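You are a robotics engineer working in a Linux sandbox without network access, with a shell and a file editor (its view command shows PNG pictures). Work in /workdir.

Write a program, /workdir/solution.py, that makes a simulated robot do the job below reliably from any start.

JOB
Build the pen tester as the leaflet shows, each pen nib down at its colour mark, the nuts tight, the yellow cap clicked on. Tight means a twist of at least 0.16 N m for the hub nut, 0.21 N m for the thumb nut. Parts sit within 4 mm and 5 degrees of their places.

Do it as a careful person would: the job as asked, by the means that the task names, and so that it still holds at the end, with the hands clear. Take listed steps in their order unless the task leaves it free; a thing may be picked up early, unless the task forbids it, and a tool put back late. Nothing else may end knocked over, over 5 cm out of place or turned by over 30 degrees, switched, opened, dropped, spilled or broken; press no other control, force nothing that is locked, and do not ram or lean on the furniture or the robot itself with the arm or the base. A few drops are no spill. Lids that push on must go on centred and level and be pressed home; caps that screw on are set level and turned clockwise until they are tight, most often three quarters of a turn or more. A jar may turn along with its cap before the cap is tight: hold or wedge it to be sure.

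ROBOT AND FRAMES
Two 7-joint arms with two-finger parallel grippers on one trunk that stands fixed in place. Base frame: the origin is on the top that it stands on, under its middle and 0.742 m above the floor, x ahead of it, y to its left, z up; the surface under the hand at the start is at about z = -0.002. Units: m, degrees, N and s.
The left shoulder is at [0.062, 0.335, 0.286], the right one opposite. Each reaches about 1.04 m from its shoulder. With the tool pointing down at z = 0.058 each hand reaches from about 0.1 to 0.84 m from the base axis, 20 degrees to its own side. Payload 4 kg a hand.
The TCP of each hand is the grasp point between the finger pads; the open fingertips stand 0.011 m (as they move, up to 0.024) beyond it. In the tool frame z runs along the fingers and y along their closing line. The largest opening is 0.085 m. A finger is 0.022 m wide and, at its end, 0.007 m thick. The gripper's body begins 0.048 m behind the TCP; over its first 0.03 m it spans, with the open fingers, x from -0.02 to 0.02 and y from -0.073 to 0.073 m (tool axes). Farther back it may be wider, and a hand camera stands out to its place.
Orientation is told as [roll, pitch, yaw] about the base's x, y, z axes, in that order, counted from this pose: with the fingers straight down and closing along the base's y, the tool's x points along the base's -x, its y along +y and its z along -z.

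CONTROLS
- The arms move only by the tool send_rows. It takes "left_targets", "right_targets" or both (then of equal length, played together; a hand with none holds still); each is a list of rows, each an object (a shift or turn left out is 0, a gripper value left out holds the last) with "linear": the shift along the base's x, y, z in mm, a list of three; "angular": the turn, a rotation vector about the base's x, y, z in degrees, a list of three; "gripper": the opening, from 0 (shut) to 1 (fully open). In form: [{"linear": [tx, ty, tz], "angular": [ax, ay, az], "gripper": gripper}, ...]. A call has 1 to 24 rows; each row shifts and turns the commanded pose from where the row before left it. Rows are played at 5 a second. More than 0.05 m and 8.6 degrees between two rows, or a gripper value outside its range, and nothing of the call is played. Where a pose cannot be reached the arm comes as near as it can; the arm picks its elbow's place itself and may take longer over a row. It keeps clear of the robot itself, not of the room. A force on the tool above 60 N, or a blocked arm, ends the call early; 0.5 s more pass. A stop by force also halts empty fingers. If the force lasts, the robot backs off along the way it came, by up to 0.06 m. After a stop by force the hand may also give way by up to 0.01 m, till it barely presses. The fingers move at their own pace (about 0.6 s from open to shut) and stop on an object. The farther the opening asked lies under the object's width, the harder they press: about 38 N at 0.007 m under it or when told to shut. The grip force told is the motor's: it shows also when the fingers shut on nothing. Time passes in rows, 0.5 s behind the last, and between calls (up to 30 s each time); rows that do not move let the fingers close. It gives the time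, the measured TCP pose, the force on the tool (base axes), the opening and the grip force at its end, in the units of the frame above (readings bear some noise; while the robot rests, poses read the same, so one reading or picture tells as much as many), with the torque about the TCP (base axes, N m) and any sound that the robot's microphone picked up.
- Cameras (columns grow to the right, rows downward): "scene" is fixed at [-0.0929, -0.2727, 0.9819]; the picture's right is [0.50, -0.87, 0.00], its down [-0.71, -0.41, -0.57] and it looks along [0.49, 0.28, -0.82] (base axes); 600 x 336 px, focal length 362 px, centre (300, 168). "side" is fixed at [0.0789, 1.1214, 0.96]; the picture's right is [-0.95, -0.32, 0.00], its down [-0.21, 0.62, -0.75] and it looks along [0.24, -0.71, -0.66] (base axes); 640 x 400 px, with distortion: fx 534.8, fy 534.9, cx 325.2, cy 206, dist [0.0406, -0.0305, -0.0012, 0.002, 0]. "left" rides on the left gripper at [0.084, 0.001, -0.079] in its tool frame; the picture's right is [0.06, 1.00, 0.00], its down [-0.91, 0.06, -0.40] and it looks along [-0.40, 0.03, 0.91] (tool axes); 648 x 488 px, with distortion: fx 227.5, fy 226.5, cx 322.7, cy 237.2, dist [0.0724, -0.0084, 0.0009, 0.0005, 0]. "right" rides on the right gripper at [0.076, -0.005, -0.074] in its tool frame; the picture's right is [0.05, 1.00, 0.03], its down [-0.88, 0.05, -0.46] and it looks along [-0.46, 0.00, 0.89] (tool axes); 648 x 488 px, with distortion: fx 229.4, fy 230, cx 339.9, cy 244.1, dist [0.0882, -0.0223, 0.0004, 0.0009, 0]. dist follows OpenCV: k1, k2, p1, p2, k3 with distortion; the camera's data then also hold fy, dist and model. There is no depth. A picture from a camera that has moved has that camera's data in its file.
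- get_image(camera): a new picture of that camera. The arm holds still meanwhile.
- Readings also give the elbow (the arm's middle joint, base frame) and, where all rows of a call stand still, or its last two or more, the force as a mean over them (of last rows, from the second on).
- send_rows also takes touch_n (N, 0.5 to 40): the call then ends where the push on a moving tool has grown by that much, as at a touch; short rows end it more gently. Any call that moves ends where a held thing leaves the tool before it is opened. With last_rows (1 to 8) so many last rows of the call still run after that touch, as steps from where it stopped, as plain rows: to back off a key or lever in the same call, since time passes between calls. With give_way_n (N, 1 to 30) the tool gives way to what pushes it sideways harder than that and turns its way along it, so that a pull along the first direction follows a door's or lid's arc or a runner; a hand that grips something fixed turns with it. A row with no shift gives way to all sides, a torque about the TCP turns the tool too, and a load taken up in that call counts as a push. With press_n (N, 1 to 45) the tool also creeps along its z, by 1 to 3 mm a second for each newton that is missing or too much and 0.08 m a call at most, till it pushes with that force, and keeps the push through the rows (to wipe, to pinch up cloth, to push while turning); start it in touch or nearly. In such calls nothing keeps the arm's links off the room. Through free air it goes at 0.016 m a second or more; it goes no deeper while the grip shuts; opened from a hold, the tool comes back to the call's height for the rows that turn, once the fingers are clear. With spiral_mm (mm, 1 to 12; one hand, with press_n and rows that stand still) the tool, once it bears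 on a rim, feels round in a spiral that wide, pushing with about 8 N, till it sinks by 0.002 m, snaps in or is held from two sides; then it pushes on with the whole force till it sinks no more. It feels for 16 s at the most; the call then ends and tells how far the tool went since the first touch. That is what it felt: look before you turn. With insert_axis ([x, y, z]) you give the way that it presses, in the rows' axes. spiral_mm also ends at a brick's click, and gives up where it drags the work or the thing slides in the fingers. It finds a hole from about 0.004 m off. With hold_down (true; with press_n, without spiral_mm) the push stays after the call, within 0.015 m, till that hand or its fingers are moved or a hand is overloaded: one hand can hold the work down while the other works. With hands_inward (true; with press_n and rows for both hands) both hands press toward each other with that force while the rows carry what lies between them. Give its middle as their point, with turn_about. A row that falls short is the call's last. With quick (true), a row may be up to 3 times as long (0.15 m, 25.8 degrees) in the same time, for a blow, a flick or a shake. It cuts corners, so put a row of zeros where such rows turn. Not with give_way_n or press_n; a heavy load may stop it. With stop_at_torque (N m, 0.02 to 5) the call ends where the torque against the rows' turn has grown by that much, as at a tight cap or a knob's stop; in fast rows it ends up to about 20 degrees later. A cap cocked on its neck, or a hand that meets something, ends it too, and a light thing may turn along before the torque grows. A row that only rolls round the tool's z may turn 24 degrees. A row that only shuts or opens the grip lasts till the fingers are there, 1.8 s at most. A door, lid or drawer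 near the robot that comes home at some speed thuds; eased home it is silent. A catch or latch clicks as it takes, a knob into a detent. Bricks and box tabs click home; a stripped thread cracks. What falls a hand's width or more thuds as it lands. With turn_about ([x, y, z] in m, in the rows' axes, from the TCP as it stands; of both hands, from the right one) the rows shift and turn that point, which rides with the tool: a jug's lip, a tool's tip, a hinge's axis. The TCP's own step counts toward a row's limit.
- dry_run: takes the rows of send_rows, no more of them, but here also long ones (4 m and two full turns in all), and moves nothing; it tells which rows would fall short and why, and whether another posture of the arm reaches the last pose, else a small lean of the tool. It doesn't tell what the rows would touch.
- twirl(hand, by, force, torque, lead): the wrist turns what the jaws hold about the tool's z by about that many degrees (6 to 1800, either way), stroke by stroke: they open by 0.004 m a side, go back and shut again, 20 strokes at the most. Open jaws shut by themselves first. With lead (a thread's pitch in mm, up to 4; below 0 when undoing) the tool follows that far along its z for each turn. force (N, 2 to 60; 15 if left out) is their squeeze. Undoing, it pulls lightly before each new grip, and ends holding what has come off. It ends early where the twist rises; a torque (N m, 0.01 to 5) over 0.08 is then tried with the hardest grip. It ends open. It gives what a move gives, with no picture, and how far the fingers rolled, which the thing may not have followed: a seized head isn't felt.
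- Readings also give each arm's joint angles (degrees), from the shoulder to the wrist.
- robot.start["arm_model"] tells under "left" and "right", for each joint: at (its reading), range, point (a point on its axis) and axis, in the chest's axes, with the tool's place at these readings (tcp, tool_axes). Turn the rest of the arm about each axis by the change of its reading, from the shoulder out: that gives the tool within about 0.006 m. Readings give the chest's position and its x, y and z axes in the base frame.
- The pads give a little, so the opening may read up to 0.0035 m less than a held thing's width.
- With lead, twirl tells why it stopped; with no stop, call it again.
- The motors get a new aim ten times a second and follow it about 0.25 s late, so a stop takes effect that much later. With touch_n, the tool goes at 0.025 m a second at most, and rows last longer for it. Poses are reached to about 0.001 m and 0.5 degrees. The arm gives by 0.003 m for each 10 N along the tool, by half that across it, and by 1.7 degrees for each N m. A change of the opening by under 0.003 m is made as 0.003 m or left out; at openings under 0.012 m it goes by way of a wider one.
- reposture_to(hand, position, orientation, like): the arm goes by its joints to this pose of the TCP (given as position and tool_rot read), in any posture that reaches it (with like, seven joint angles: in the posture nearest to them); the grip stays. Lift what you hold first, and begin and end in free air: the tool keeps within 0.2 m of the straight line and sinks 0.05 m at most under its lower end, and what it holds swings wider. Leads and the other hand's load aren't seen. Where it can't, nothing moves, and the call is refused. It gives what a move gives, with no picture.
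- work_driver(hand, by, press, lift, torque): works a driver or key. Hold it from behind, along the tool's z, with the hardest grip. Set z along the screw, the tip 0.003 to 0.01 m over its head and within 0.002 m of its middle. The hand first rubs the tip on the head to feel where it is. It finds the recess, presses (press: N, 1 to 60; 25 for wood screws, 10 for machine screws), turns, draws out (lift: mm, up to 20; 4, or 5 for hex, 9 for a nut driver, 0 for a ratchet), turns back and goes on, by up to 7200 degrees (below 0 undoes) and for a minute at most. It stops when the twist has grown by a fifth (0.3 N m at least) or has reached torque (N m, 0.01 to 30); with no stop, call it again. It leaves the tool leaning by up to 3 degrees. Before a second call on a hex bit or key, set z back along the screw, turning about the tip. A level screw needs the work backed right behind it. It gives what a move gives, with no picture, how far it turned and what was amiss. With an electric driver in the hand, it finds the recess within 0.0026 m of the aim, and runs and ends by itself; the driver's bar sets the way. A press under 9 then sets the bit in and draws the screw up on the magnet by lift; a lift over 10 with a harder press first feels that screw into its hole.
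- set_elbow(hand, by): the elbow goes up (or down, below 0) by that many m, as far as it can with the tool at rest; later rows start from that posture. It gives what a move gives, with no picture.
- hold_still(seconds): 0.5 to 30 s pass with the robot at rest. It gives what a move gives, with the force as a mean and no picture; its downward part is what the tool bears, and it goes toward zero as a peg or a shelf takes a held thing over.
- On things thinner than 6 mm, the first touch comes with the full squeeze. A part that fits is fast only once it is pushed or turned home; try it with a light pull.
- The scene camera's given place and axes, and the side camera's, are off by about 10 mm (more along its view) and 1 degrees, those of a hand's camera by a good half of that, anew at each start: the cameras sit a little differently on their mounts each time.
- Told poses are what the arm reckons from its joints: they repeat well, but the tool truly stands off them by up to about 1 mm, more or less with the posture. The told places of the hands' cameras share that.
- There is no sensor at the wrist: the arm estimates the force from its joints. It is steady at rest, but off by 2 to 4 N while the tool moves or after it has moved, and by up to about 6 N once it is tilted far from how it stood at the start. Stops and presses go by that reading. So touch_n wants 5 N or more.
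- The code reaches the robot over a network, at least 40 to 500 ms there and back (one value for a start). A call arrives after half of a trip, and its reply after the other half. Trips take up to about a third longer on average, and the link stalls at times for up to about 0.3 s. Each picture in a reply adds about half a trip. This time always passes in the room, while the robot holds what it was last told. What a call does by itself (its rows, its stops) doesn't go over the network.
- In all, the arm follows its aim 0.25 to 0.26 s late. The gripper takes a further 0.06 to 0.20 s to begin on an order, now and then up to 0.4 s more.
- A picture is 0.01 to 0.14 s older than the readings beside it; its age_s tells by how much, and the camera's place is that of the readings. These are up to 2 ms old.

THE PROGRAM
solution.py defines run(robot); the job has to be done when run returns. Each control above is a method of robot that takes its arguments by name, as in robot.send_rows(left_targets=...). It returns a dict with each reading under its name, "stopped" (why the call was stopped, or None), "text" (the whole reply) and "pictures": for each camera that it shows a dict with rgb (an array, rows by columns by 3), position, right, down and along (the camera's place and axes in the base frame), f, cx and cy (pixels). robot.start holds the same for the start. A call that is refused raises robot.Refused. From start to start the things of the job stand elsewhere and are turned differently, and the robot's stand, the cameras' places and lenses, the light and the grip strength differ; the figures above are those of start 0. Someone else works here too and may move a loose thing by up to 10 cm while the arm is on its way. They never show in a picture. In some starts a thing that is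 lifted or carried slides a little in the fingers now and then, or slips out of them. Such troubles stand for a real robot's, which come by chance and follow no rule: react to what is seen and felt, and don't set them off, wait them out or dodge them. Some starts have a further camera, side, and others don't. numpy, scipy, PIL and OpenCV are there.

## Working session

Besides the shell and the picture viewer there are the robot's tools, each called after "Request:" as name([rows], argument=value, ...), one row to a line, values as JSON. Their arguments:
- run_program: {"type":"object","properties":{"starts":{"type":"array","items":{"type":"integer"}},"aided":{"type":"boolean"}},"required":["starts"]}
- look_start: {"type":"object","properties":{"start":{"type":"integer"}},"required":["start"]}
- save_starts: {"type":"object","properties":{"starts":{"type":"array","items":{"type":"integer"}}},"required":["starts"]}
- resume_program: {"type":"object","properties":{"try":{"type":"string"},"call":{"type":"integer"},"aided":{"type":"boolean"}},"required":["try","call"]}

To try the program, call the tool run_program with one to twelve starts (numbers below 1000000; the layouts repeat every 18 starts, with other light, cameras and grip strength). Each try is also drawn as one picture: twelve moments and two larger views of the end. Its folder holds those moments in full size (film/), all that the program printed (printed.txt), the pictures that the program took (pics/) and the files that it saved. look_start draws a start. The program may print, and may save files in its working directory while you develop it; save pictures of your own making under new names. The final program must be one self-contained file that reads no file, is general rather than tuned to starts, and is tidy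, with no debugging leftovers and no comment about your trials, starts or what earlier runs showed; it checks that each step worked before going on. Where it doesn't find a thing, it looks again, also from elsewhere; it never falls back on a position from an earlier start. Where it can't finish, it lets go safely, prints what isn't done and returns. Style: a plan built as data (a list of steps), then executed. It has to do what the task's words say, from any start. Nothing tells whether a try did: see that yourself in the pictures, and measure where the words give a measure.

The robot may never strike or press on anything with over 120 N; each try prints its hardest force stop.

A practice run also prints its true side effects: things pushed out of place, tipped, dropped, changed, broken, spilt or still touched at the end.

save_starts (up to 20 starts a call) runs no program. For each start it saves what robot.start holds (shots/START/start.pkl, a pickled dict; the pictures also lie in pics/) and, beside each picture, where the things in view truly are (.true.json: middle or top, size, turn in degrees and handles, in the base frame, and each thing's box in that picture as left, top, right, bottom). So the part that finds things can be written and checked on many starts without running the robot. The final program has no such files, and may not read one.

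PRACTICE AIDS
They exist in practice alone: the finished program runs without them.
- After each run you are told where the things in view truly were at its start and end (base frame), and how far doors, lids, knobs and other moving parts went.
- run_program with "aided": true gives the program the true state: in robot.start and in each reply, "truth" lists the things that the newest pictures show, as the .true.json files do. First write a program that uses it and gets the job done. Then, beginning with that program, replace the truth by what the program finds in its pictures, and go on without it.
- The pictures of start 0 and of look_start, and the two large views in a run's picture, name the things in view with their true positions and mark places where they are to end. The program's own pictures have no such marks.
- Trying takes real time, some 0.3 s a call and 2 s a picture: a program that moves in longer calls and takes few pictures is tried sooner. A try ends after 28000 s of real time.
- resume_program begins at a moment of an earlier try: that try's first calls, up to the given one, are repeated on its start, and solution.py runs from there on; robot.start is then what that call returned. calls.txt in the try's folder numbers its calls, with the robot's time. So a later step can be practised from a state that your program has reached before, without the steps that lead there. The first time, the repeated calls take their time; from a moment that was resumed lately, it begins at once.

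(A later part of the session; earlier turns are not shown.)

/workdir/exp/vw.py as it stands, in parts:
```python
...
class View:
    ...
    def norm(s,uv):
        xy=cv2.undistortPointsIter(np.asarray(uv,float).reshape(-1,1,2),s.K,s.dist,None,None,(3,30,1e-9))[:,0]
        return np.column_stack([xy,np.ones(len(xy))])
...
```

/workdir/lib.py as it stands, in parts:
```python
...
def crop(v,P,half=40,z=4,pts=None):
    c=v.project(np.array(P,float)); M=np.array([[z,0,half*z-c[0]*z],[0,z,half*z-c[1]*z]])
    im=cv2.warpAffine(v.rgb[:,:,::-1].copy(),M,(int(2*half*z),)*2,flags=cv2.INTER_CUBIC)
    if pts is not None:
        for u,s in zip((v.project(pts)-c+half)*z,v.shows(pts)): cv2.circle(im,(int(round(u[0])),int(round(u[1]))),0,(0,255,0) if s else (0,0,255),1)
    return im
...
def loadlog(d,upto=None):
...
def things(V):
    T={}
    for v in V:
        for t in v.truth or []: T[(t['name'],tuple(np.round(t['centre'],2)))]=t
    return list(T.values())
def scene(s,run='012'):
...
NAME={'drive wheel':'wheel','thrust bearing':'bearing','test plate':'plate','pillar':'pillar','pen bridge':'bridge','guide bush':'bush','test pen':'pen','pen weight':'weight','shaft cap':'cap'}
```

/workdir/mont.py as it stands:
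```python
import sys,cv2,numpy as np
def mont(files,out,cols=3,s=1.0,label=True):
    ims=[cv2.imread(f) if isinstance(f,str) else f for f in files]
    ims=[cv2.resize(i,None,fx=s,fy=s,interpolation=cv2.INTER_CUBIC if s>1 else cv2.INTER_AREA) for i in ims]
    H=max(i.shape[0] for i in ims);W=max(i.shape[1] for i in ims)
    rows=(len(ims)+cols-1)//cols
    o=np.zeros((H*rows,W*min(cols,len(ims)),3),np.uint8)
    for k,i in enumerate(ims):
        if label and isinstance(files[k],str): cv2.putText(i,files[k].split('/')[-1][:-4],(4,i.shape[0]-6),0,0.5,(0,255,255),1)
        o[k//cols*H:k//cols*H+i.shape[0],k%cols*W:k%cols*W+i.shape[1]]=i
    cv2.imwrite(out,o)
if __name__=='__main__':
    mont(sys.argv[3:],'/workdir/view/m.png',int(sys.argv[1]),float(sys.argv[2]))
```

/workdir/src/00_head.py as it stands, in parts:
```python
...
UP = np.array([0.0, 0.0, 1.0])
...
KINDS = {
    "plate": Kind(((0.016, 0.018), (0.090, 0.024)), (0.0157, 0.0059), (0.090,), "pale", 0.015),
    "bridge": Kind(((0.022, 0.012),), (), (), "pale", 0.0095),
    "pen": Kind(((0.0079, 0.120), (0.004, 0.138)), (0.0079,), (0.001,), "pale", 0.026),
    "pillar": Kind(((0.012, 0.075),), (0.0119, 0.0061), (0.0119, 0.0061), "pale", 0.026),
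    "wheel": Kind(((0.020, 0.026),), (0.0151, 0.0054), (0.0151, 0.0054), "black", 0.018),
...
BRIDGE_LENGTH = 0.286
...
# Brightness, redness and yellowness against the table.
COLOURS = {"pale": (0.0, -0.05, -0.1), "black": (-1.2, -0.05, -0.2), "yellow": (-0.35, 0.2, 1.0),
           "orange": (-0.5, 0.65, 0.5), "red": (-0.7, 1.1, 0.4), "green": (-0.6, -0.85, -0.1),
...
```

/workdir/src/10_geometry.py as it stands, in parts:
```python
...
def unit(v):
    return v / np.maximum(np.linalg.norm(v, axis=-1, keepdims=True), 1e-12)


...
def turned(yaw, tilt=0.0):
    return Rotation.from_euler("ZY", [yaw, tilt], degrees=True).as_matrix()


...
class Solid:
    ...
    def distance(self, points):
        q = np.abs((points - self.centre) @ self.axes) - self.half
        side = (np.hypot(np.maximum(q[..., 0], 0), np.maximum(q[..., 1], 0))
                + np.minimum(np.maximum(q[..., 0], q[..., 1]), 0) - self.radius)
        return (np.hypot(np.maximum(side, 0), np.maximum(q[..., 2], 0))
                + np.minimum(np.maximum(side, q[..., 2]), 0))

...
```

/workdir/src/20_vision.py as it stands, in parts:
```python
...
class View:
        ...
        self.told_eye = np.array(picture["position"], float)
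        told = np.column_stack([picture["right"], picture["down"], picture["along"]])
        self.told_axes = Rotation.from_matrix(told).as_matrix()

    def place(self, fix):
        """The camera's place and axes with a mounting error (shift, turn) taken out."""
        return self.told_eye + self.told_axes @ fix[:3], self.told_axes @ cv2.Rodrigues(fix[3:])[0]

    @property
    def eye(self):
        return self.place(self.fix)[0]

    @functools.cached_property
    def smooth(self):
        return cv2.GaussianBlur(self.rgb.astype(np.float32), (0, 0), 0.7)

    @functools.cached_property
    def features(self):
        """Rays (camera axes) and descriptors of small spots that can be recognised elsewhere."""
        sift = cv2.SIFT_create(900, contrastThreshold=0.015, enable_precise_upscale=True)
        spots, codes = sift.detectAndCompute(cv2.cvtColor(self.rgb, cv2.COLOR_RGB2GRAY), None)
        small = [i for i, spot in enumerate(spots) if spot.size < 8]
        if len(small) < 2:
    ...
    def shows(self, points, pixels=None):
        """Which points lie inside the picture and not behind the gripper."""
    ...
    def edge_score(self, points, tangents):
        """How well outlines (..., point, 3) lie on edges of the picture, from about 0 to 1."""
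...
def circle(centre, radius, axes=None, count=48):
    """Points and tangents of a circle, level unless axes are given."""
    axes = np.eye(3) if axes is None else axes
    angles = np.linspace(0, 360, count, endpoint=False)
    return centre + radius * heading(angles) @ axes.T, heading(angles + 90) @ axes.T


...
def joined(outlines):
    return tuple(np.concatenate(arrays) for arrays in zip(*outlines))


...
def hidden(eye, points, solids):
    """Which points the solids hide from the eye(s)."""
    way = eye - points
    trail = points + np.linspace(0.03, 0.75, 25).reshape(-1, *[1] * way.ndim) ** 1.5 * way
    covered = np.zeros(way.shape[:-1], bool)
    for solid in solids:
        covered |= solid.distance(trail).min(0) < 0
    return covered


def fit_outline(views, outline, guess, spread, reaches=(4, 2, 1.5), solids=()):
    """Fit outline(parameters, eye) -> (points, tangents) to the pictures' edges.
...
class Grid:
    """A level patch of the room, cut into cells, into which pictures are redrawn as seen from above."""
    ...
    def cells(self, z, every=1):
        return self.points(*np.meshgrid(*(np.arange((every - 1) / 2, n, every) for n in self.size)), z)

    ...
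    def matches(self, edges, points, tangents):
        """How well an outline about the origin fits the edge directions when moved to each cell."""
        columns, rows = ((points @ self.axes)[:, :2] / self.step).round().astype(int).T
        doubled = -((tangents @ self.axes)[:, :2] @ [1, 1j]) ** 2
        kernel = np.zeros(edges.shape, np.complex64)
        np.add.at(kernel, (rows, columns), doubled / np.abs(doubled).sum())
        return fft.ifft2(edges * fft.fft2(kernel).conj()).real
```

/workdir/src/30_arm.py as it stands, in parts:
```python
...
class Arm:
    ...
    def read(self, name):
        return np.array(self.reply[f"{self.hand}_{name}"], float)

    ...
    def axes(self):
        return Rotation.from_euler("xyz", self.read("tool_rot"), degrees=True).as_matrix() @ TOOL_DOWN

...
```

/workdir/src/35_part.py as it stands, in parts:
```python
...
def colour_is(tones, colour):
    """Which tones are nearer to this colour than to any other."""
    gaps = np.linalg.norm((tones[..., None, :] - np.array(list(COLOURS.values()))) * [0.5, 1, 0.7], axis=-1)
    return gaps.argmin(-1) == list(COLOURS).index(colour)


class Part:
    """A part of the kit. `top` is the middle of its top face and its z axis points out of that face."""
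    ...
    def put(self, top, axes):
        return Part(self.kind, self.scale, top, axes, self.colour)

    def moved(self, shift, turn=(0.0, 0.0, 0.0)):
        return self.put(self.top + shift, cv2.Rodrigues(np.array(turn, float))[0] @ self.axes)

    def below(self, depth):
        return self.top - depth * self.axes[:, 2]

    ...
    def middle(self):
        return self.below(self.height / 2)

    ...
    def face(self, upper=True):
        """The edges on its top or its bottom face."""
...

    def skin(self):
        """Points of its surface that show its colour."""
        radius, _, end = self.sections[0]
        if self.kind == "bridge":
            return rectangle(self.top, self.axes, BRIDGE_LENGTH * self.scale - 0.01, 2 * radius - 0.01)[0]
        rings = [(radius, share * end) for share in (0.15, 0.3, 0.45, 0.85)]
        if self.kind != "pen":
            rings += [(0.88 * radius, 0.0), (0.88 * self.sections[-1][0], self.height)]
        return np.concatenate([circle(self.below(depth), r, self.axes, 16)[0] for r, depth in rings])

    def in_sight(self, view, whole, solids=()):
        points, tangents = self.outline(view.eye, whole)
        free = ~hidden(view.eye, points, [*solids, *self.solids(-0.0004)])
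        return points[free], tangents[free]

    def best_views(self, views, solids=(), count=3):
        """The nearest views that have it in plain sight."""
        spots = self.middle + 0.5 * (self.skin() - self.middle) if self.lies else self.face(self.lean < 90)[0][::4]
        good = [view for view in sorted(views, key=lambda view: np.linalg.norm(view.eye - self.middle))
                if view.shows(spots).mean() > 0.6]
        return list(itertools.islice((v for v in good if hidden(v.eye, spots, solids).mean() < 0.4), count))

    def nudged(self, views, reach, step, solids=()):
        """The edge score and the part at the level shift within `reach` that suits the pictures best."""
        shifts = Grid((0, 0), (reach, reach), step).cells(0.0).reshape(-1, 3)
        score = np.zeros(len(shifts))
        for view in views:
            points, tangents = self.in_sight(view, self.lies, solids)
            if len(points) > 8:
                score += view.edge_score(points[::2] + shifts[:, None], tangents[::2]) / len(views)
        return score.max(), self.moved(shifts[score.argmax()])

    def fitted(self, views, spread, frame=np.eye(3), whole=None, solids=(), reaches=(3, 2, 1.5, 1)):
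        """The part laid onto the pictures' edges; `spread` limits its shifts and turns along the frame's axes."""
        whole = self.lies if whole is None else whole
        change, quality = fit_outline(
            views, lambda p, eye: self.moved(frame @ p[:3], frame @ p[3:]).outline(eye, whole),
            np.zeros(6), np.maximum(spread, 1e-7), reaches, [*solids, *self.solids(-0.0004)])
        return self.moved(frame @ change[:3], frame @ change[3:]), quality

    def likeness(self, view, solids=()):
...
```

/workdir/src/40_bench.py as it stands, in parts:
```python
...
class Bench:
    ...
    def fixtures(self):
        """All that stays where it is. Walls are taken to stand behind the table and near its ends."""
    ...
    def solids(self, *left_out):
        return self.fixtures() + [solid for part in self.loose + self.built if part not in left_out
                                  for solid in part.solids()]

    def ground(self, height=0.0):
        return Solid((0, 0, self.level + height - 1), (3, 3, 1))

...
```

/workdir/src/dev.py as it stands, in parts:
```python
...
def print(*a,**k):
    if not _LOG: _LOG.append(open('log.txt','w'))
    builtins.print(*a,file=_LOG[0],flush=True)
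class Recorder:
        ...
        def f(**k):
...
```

View /workdir/view/m.png

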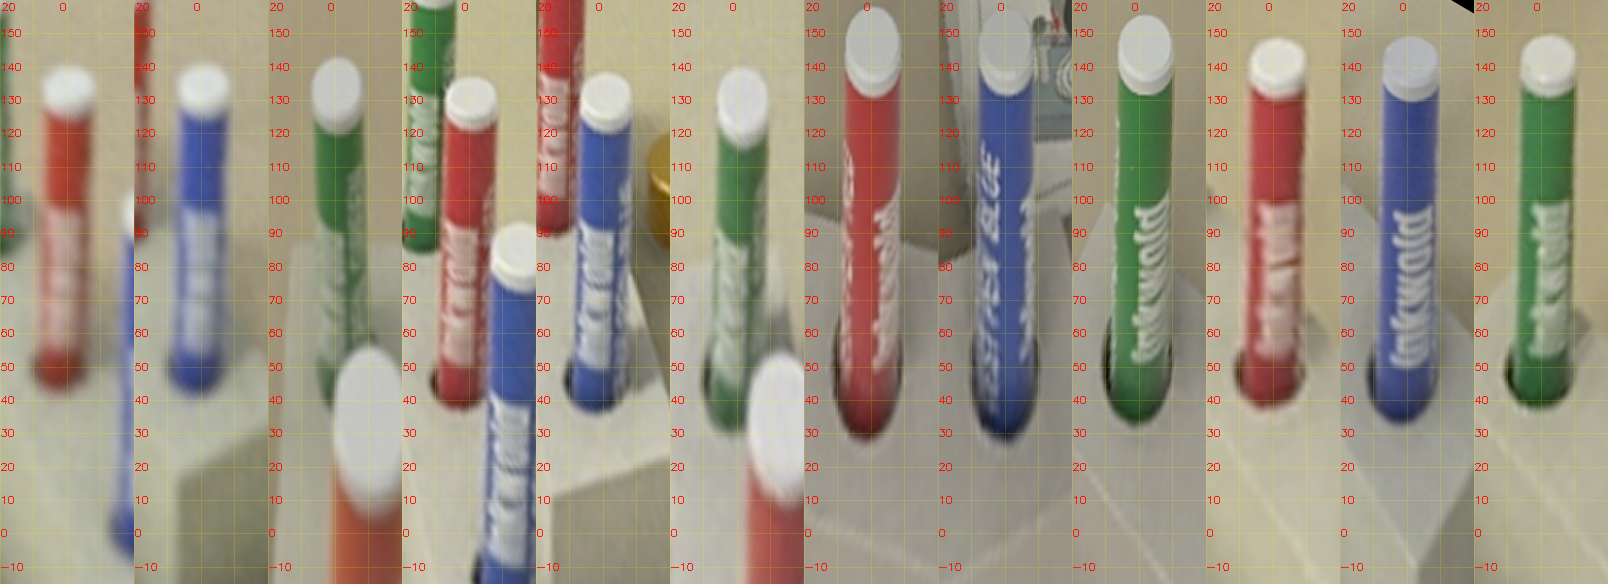

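```bash
cd /workdir && python3 - <<'E'
s=open('src/35_part.py').read()
i=s.index('    def skin(self):')
s=s[:i]+'''    def skin(self):
        """Points of its surface that show its colour, and the surface's normals there."""
        radius, _, end = self.sections[0]
        axis, out = self.axes[:, 2], circle(0, 1, self.axes, 16)[0]
        if self.kind == "pen":
            return joined((self.below(share * end) + radius * out, out) for share in (0.08, 0.13, 0.18, 0.23))
        rings = [(self.top + 0.8 * radius * out, axis + 0 * out),
                 (self.below(self.height) + 0.8 * self.sections[-1][0] * out, -axis + 0 * out)]
        return joined(rings * (self.kind != "wheel")
                      + [(self.below(share * end) + radius * out, out) for share in (0.35, 0.65)])

    def tones(self, views, solids=()):
        """The tones of the skin that faces the cameras."""
        points, normals = self.skin()
        return np.concatenate([view.tones(points)[((unit(view.eye - points) * normals).sum(1) > 0.25)
                                                  & view.shows(points) & ~hidden(view.eye, points, solids)]
                               for view in views])

    def in_sight(self, eye, whole, solids=()):
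        points, tangents = self.outline(eye, whole)
        free = ~hidden(eye, points, [*solids, *self.solids(-0.0004)])
        return points[free], tangents[free]

    def best_views(self, views, solids=(), count=3):
        """The nearest views that have it in plain sight."""
        spots = (self.middle + self.skin()[0][::4]) / 2 if self.lies else self.face(self.lean < 90)[0][::4]
        good = (view for view in sorted(views, key=lambda view: np.linalg.norm(view.eye - self.middle))
                if unit(view.eye - self.middle)[2] > 0.4 and view.shows(spots).mean() > 0.6
                and (view.shows(spots) & ~hidden(view.eye, spots, solids)).mean() > 0.6)
        return list(itertools.islice(good, count))

    def nudged(self, view, reach, solids=(), whole=None):
        """The part at the level shift within `reach` that suits the picture best."""
        shifts = Grid((0, 0), (reach, reach), 0.0005).cells(0.0).reshape(-1, 3)
        points, tangents = self.in_sight(view.eye, self.lies if whole is None else whole, solids)
        if len(points) < 8:
            return self
        score = view.edge_score(points + shifts[:, None], tangents) - 0.1 * np.linalg.norm(shifts, axis=1) / reach
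        return self.moved(shifts[score.argmax()])

    def fitted(self, views, spread, frame=np.eye(3), whole=None, solids=(), reaches=(3, 2, 1.5, 1)):
        """The part laid onto the pictures' edges; `spread` limits its shifts and turns along the frame's axes."""
        whole = self.lies if whole is None else whole
        change, quality = fit_outline(
            views, lambda p, eye: self.moved(frame @ p[:3], frame @ p[3:]).outline(eye, whole),
            np.zeros(6), np.maximum(spread, 1e-7), reaches, [*solids, *self.solids(-0.0004)])
        return self.moved(frame @ change[:3], frame @ change[3:]), quality

    def likeness(self, views, solids=()):
        """How surely the pictures show this part just here, from about 0 to 1."""
        if not views:
            return 0.0
        outlines = [self.in_sight(view.eye, self.lies, solids) for view in views]
        shape = np.mean([view.edge_score(*outline) if len(outline[0]) > 8 else 0.0
                         for view, outline in zip(views, outlines)])
        fitting = colour_is(self.tones(views, solids), self.colour)
        return shape * min(1.0, (2 * fitting.sum() + 1) / (len(fitting) + 1))
'''
s=s.replace('''    def below(self, depth):''','''    def resting(self, place, yaw, lean):
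        """The part resting on a level support, its middle over the place."""
        part = self.put(place, turned(yaw, lean))
        return part.moved(place - [*part.middle[:2], part.lowest])

    def below(self, depth):''')
s=s.replace('''    @property
    def lies(self):''','''    @property
    def lowest(self):
        return min(self.below(depth)[2] - radius * math.sin(math.radians(self.lean))
                   for radius, *depths in self.sections for depth in depths)

    @property
    def lies(self):''')
open('src/35_part.py','w').write(s)

s=open('src/00_head.py').read()
i=s.index('COLOURS =')
s=s[:i]+'''COLOURS = {"pale": (-0.1, -0.04, -0.12), "black": (-1.0, -0.03, -0.12), "yellow": (-0.4, 0.12, 0.45),
           "orange": (-0.4, 0.55, 0.3), "red": (-0.5, 0.75, 0.2), "green": (-0.55, -0.5, 0.0),
           "blue": (-0.45, -0.17, -0.85), "teal": (-0.6, -0.3, -0.45)}
'''
open('src/00_head.py','w').write(s)

s=open('src/20_vision.py').read()
s=s.replace('''    for solid in solids:
        covered |= solid.distance(trail).min(0) < 0
''','''    beads = trail.reshape(len(trail), -1, 3)
    middles = beads.mean(1)
    spread = np.linalg.norm(beads - middles[:, None], axis=-1).max(1)
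    for solid in solids:
        near = solid.distance(middles) < spread
        if near.any():
            covered |= solid.distance(trail[near]).min(0) < 0
''')
open('src/20_vision.py','w').write(s)
E
cat > src/45_search.py <<'E'
# ---------------------------------------------------------------------------
# Finding parts in pictures
# ---------------------------------------------------------------------------

def sightings(views, model, lean, level):
    """Places where one of the pictures may show the model resting at that lean on that level, best first."""
    first = model.resting(level * UP, 0, lean)
    reach = BRIDGE_LENGTH / 2 if model.kind == "bridge" else first.lies * max(model.height / 2, 0.015)
    shapes = [model.resting(level * UP, yaw, lean) for yaw in np.linspace(0, 360, 1 + int(1400 * reach), endpoint=False)]
    z = first.middle[2] if first.lies else level + model.height
    outlines = [shape.in_sight((z + 0.3) * UP, shape.lies) for shape in shapes]
    found = []
    for view in views:
        half = 1.2 * (view.eye[2] - z)
        if half < 0.05:
            continue
        grid = Grid(view.eye, (half, half), half / (127 if reach > 0.03 else 255))
        edges = grid.edges(view, z)
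        scores = np.array([grid.matches(edges, *outline) for outline in outlines])
        best = scores.max(0)
        for row, column in np.argwhere((best == cv2.dilate(best, np.ones((15, 15)))) & (best > 0.15)):
            shape = shapes[scores[:, row, column].argmax()]
            found.append((best[row, column], shape.moved(grid.points(column, row, 0.0)), view))
    return [(part, view) for _, part, view in sorted(found, key=lambda item: -item[0])]


def confirmed(sighted, views, bench, solids, most=14):
    """The sightings that hold up in further pictures, as (likeness, part)."""
    tried, found = [], []
    for part, view in sighted:
        if (len(tried) == most or any(np.linalg.norm(part.top - top) < 0.005 for top in tried)
                or not bench.has_room_for(part, solids) or part.likeness([view]) < 0.15):
            continue
        tried.append(part.top)
        best = part.best_views(views, solids)
        if len(best) > 1:
            turn = 0.05 * (part.lies or part.kind == "bridge")
            part = part.fitted(best, [0.002, 0.002, 0.0002, 0, 0, turn], solids=solids)[0]
            found.append((part.likeness(best, solids), part))
    return found
E
python3 - <<'E'
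s=open('/workdir/src/40_bench.py').read()
s=s.replace('''    def ground(self''','''    def has_room_for(self, part, solids):
        """Whether a part could be at this place: over the table and not inside something else."""
        return (self.table.distance(part.middle * [1, 1, 0] - 0.1 * UP) < 0
                and all(solid.distance(part.middle) > 0.25 * min(part.radius, part.height) for solid in solids))

    def ground(self''')
open('/workdir/src/40_bench.py','w').write(s)
E
cat > t.py <<'E'
from lib import *
N={'plate':1,'bridge':1,'pen':3,'pillar':2,'wheel':1,'hub nut':1,'thumb nut':2,'weight':3,'cap':1,'bush':3,'bearing':1}
for s in map(int,sys.argv[1:]):
    V,B=scene(s); T=things(V); print('==',s)
    for k in KINDS:
        t0=time.time(); F=[]
        for col in (('red','green','blue') if k=='pen' else (None,)):
            m=Part(k,B.scale,[0,0,0],np.eye(3),col)
            S=sightings(V[14:],m,0,B.level+(k=='pen')*.0037); t1=time.time()
            F+=confirmed(S,V,B,B.fixtures())
        F.sort(key=lambda f:-f[0])
        def lab(p):
            d=[(np.linalg.norm((t['centre']-p.middle)[:2]),NAME[t['name']]) for t in T]; d,n=min(d)
            return ('*' if n==k and d<.004 else f'{n}{d*1000:.0f}') if d<.03 else f'({p.top[0]:.2f},{p.top[1]:.2f})'
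        print(f'{k:10s}',len(S),f'{t1-t0:.1f} {time.time()-t1:.1f}s',' '.join(f'{q:.2f}{lab(p)}' for q,p in F[:N[k]+3]))
E
python3 t.py 18 20 34 > o1.txt & python3 t.py 27 35 33 > o2.txt; wait; cat o1.txt o2.txt
```

```text
== 18
plate      256 0.5 0.6s 0.58* 0.35wheel1 0.20bush9 0.19bush6
bridge     1145 3.6 1.0s 0.65* 0.26(0.20,-0.06) 0.23(0.20,-0.02) 0.22(0.16,-0.22)
pen        2023 2.5 0.8s 0.49* 0.48* 0.48* 0.04pen15 0.02(0.18,0.20) 0.02(0.18,0.20)
pillar     1040 0.4 0.5s 0.63* 0.53* 0.24pillar23 0.20bush25 0.19(0.28,-0.22)
wheel      836 0.4 0.5s 0.79* 0.18(0.29,-0.25) 0.14bearing4 0.09(0.55,-0.22)
hub nut    836 0.4 0.6s 0.53(0.47,-0.20) 0.17(0.47,-0.19)
thumb nut  884 0.4 0.8s 0.40(0.29,-0.25) 0.36(0.56,-0.22) 0.31wheel8 0.22wheel8 0.12(0.55,-0.21)
weight     1928 0.4 0.5s 0.49* 0.41* 0.32* 0.12cap6 0.12weight14 0.08cap11
cap        2425 0.4 0.6s 0.53* 0.13weight6 0.13weight5 0.12weight8
bush       1087 0.4 0.4s 0.72* 0.71* 0.64* 0.33wheel4 0.26wheel2 0.20plate8
bearing    833 0.4 0.5s 0.64* 0.26plate6 0.25wheel4 0.18bush10
== 20
plate      276 0.4 0.6s 0.70* 0.35wheel1 0.21bush0 0.19bush3
bridge     1226 3.3 1.0s 0.60* 0.42(0.22,0.13) 0.33(0.21,0.05) 0.27(0.22,0.11)
pen        2465 2.5 0.6s 0.59* 0.59* 0.59* 0.01bush15 0.01bush15 0.01bush15
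pillar     1187 0.4 0.4s 0.63* 0.50* 0.31bush4 0.29bush22 0.22(0.43,0.02)
wheel      1034 0.5 0.5s 0.79* 0.23(0.40,0.06) 0.09bearing10 0.08pillar26
hub nut    1036 0.4 0.8s 0.62(0.26,-0.06) 0.01pen8
thumb nut  1071 0.4 1.2s 0.50(0.04,0.09) 0.47(0.40,0.06) 0.34wheel11 0.03(0.47,0.15) 0.02wheel19
weight     2397 0.4 0.5s 0.72* 0.65* 0.57* 0.19cap9 0.17cap10 0.04(0.27,-0.06)
cap        3112 0.5 0.6s 0.50* 0.19weight10 0.11weight18 0.11weight19
bush       1351 0.4 0.5s 0.77* 0.73* 0.72* 0.42wheel6 0.38wheel3 0.16wheel5
bearing    975 0.4 0.4s 0.61* 0.31wheel14 0.27(0.40,0.06) 0.23bush1
== 34
plate      247 0.4 0.6s 0.65* 0.25wheel2 0.23bush2 0.21bush5
bridge     1063 3.1 1.2s 0.61* 0.23(0.04,0.20) 0.18(-0.11,0.02) 0.16(0.09,0.25)
pen        2352 2.4 0.5s 0.65* 0.65* 0.63* 0.03pen21 0.01* 0.01*
pillar     1217 0.4 0.5s 0.55* 0.54* 0.23(0.19,-0.05) 0.20bush25 0.20bush16
wheel      975 0.4 0.5s 0.56* 0.22bush2 0.14bush8 0.14(0.34,-0.03)
hub nut    949 0.4 0.7s 0.58(0.25,-0.22)
thumb nut  1014 0.5 0.7s 0.44(0.20,-0.31) 0.44(0.28,-0.14) 0.32wheel5 0.15(0.28,-0.13) 0.12(-0.08,0.05)
weight     2199 0.4 0.5s 0.69* 0.57* 0.44* 0.06cap9 0.05cap10 0.05weight26
cap        2650 0.4 0.6s 0.49* 0.16weight9 0.14weight4 0.12weight8
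bush       1251 0.4 0.5s 0.74* 0.70* 0.48wheel4 0.23plate5 0.21plate8 0.18pillar28
bearing    889 0.4 0.4s 0.60* 0.28wheel7 0.25plate10 0.19bush3
== 27
plate      171 0.4 0.6s 0.70* 0.32wheel1 0.13bush8 0.12bush4
bridge     829 3.2 1.0s 0.64* 0.32(0.29,0.29) 0.32(0.29,0.29) 0.24(0.26,0.25)
pen        1490 2.4 0.6s 0.59* 0.57* 0.44* 0.00(0.27,0.21) 0.00(0.27,0.21) 0.00(0.27,0.21)
pillar     743 0.4 0.5s 0.63* 0.42* 0.29wheel19 0.27(0.48,0.47) 0.22(0.49,0.49)
wheel      704 0.3 0.5s 0.72* 0.21bush1 0.10(0.35,-0.14) 0.10bush6
hub nut    701 0.4 0.6s 0.49(0.09,-0.06)
thumb nut  697 0.4 0.6s 0.43wheel5 0.42(0.35,-0.13) 0.38(0.27,0.06) 0.14(0.27,0.25) 0.13(0.25,0.22)
weight     1445 0.4 0.6s 0.52* 0.49* 0.42* 0.14weight19 0.11cap5 0.07weight21
cap        1971 0.4 0.6s 0.53* 0.11cap16 0.10weight19 0.09weight9
bush       768 0.4 0.4s 0.65* 0.63* 0.60* 0.24plate7 0.19pillar15 0.17wheel4
bearing    644 0.4 0.5s 0.41* 0.22plate8 0.21plate3 0.19wheel6
== 35
plate      239 0.4 0.6s 0.65* 0.52wheel1 0.20bush5 0.19bush1
bridge     1236 3.5 1.1s 0.64* 0.27(0.26,-0.58) 0.24(0.12,-0.78) 0.22(0.23,-0.62)
pen        2109 2.3 0.5s 0.54* 0.04(0.37,-0.66) 0.03(0.36,-0.68) 0.01(0.22,-0.77) 0.01(0.13,-0.67) 0.01pillar21
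pillar     1048 0.4 0.5s 0.54* 0.27bush22 0.24(0.22,-0.19) 0.23(0.56,-0.34) 0.21bush5
wheel      949 0.4 0.5s 0.80* 0.33bush3 0.31bush6 0.30bush1
hub nut    946 0.4 0.6s 0.42(0.48,-0.46)
thumb nut  962 0.4 0.6s 0.49(0.36,-0.61) 0.39(0.61,-0.49) 0.36wheel5 0.32wheel7 0.29wheel8
weight     2093 0.4 0.5s 0.72* 0.57* 0.56* 0.10cap6 0.10weight28 0.08weight18
cap        2862 0.4 0.6s 0.49* 0.20weight1 0.19weight19 0.15weight4
bush       1128 0.4 0.5s 0.74* 0.69* 0.65* 0.41wheel4 0.34wheel5 0.18wheel5
bearing    908 0.4 0.5s 0.46* 0.31wheel9 0.22plate9 0.19bush8
== 33
plate      262 0.5 0.6s 0.65* 0.40wheel1 0.24bush1 0.22plate11
bridge     1193 3.5 1.1s 0.67* 0.27(0.12,-0.45) 0.21(0.09,-0.48) 0.21(-0.03,-0.59)
pen        2193 2.5 0.5s 0.64* 0.62* 0.54* 0.02(0.19,-0.57) 0.02(0.18,-0.59) 0.01bush20
pillar     1223 0.4 0.5s 0.62* 0.61* 0.22wheel30 0.21wheel19 0.19(0.18,-0.54)
wheel      970 0.4 0.5s 0.82* 0.27bush1 0.22bush6 0.21pillar9
hub nut    922 0.5 0.7s 0.56(0.19,-0.63)
thumb nut  1009 0.5 0.6s 0.50(0.31,-0.51) 0.44(0.27,-0.63) 0.20wheel7 0.13bearing1 0.13wheel7
weight     2085 0.5 0.5s 0.54* 0.48* 0.43* 0.12cap5 0.07weight24 0.06cap6
cap        2454 0.5 0.8s 0.52* 0.18weight3 0.14weight10 0.13weight8
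bush       1279 0.4 0.5s 0.73* 0.72* 0.68* 0.44wheel2 0.43wheel5 0.22wheel8
bearing    877 0.4 0.4s 0.54* 0.42wheel7 0.37wheel5 0.25(0.27,-0.63)
```

```bash
cd /workdir && cat > t.py <<'E'
from lib import *
ims=[]
fix={'left':[0.0014,0.0042,-0.0117,0.0014,0.004,-0.0038],'right':[-0.0049,0.0049,-0.0082,-0.0017,0.0014,0.0016]}
S=1.077;Z=-.004
V=loadlog('007_start3')+loadlog('008_start3')+loadlog('010_start3')
for v in V: v.fix[:]=fix[v.hand]
for k,xy in [('bearing',(.3909,-.02)),('wheel',(.3239,.0258)),('plate',(.2291,.5215)),('cap',(.4765,.1916)),('hub nut',(.4255,-.2571)),('pillar',(.288,.064)),('thumb nut',(.2727,-.1495)),('bush',(.306,-.228))]:
    p=Part(k,S,[0,0,0],np.eye(3)).resting(np.array([*xy,Z]),0,0)
    W=sorted(V,key=lambda v:np.linalg.norm(v.tcp-p.top))
    a=W[0]; b=[v for v in W if v.tcp[2]>a.tcp[2]+.03][0]
    for v in (a,b):
        r=228*.03/np.linalg.norm(v.eye-p.top); z=190/r
        im=crop(v,p.top-UP*.005,r,z,p.in_sight(v.eye,True)[0]); ims.append((255*(im/255.)**.75).astype(np.uint8))
mont(ims,'view/m.png',4)
E
python3 t.py
```

```text
(no output)
```

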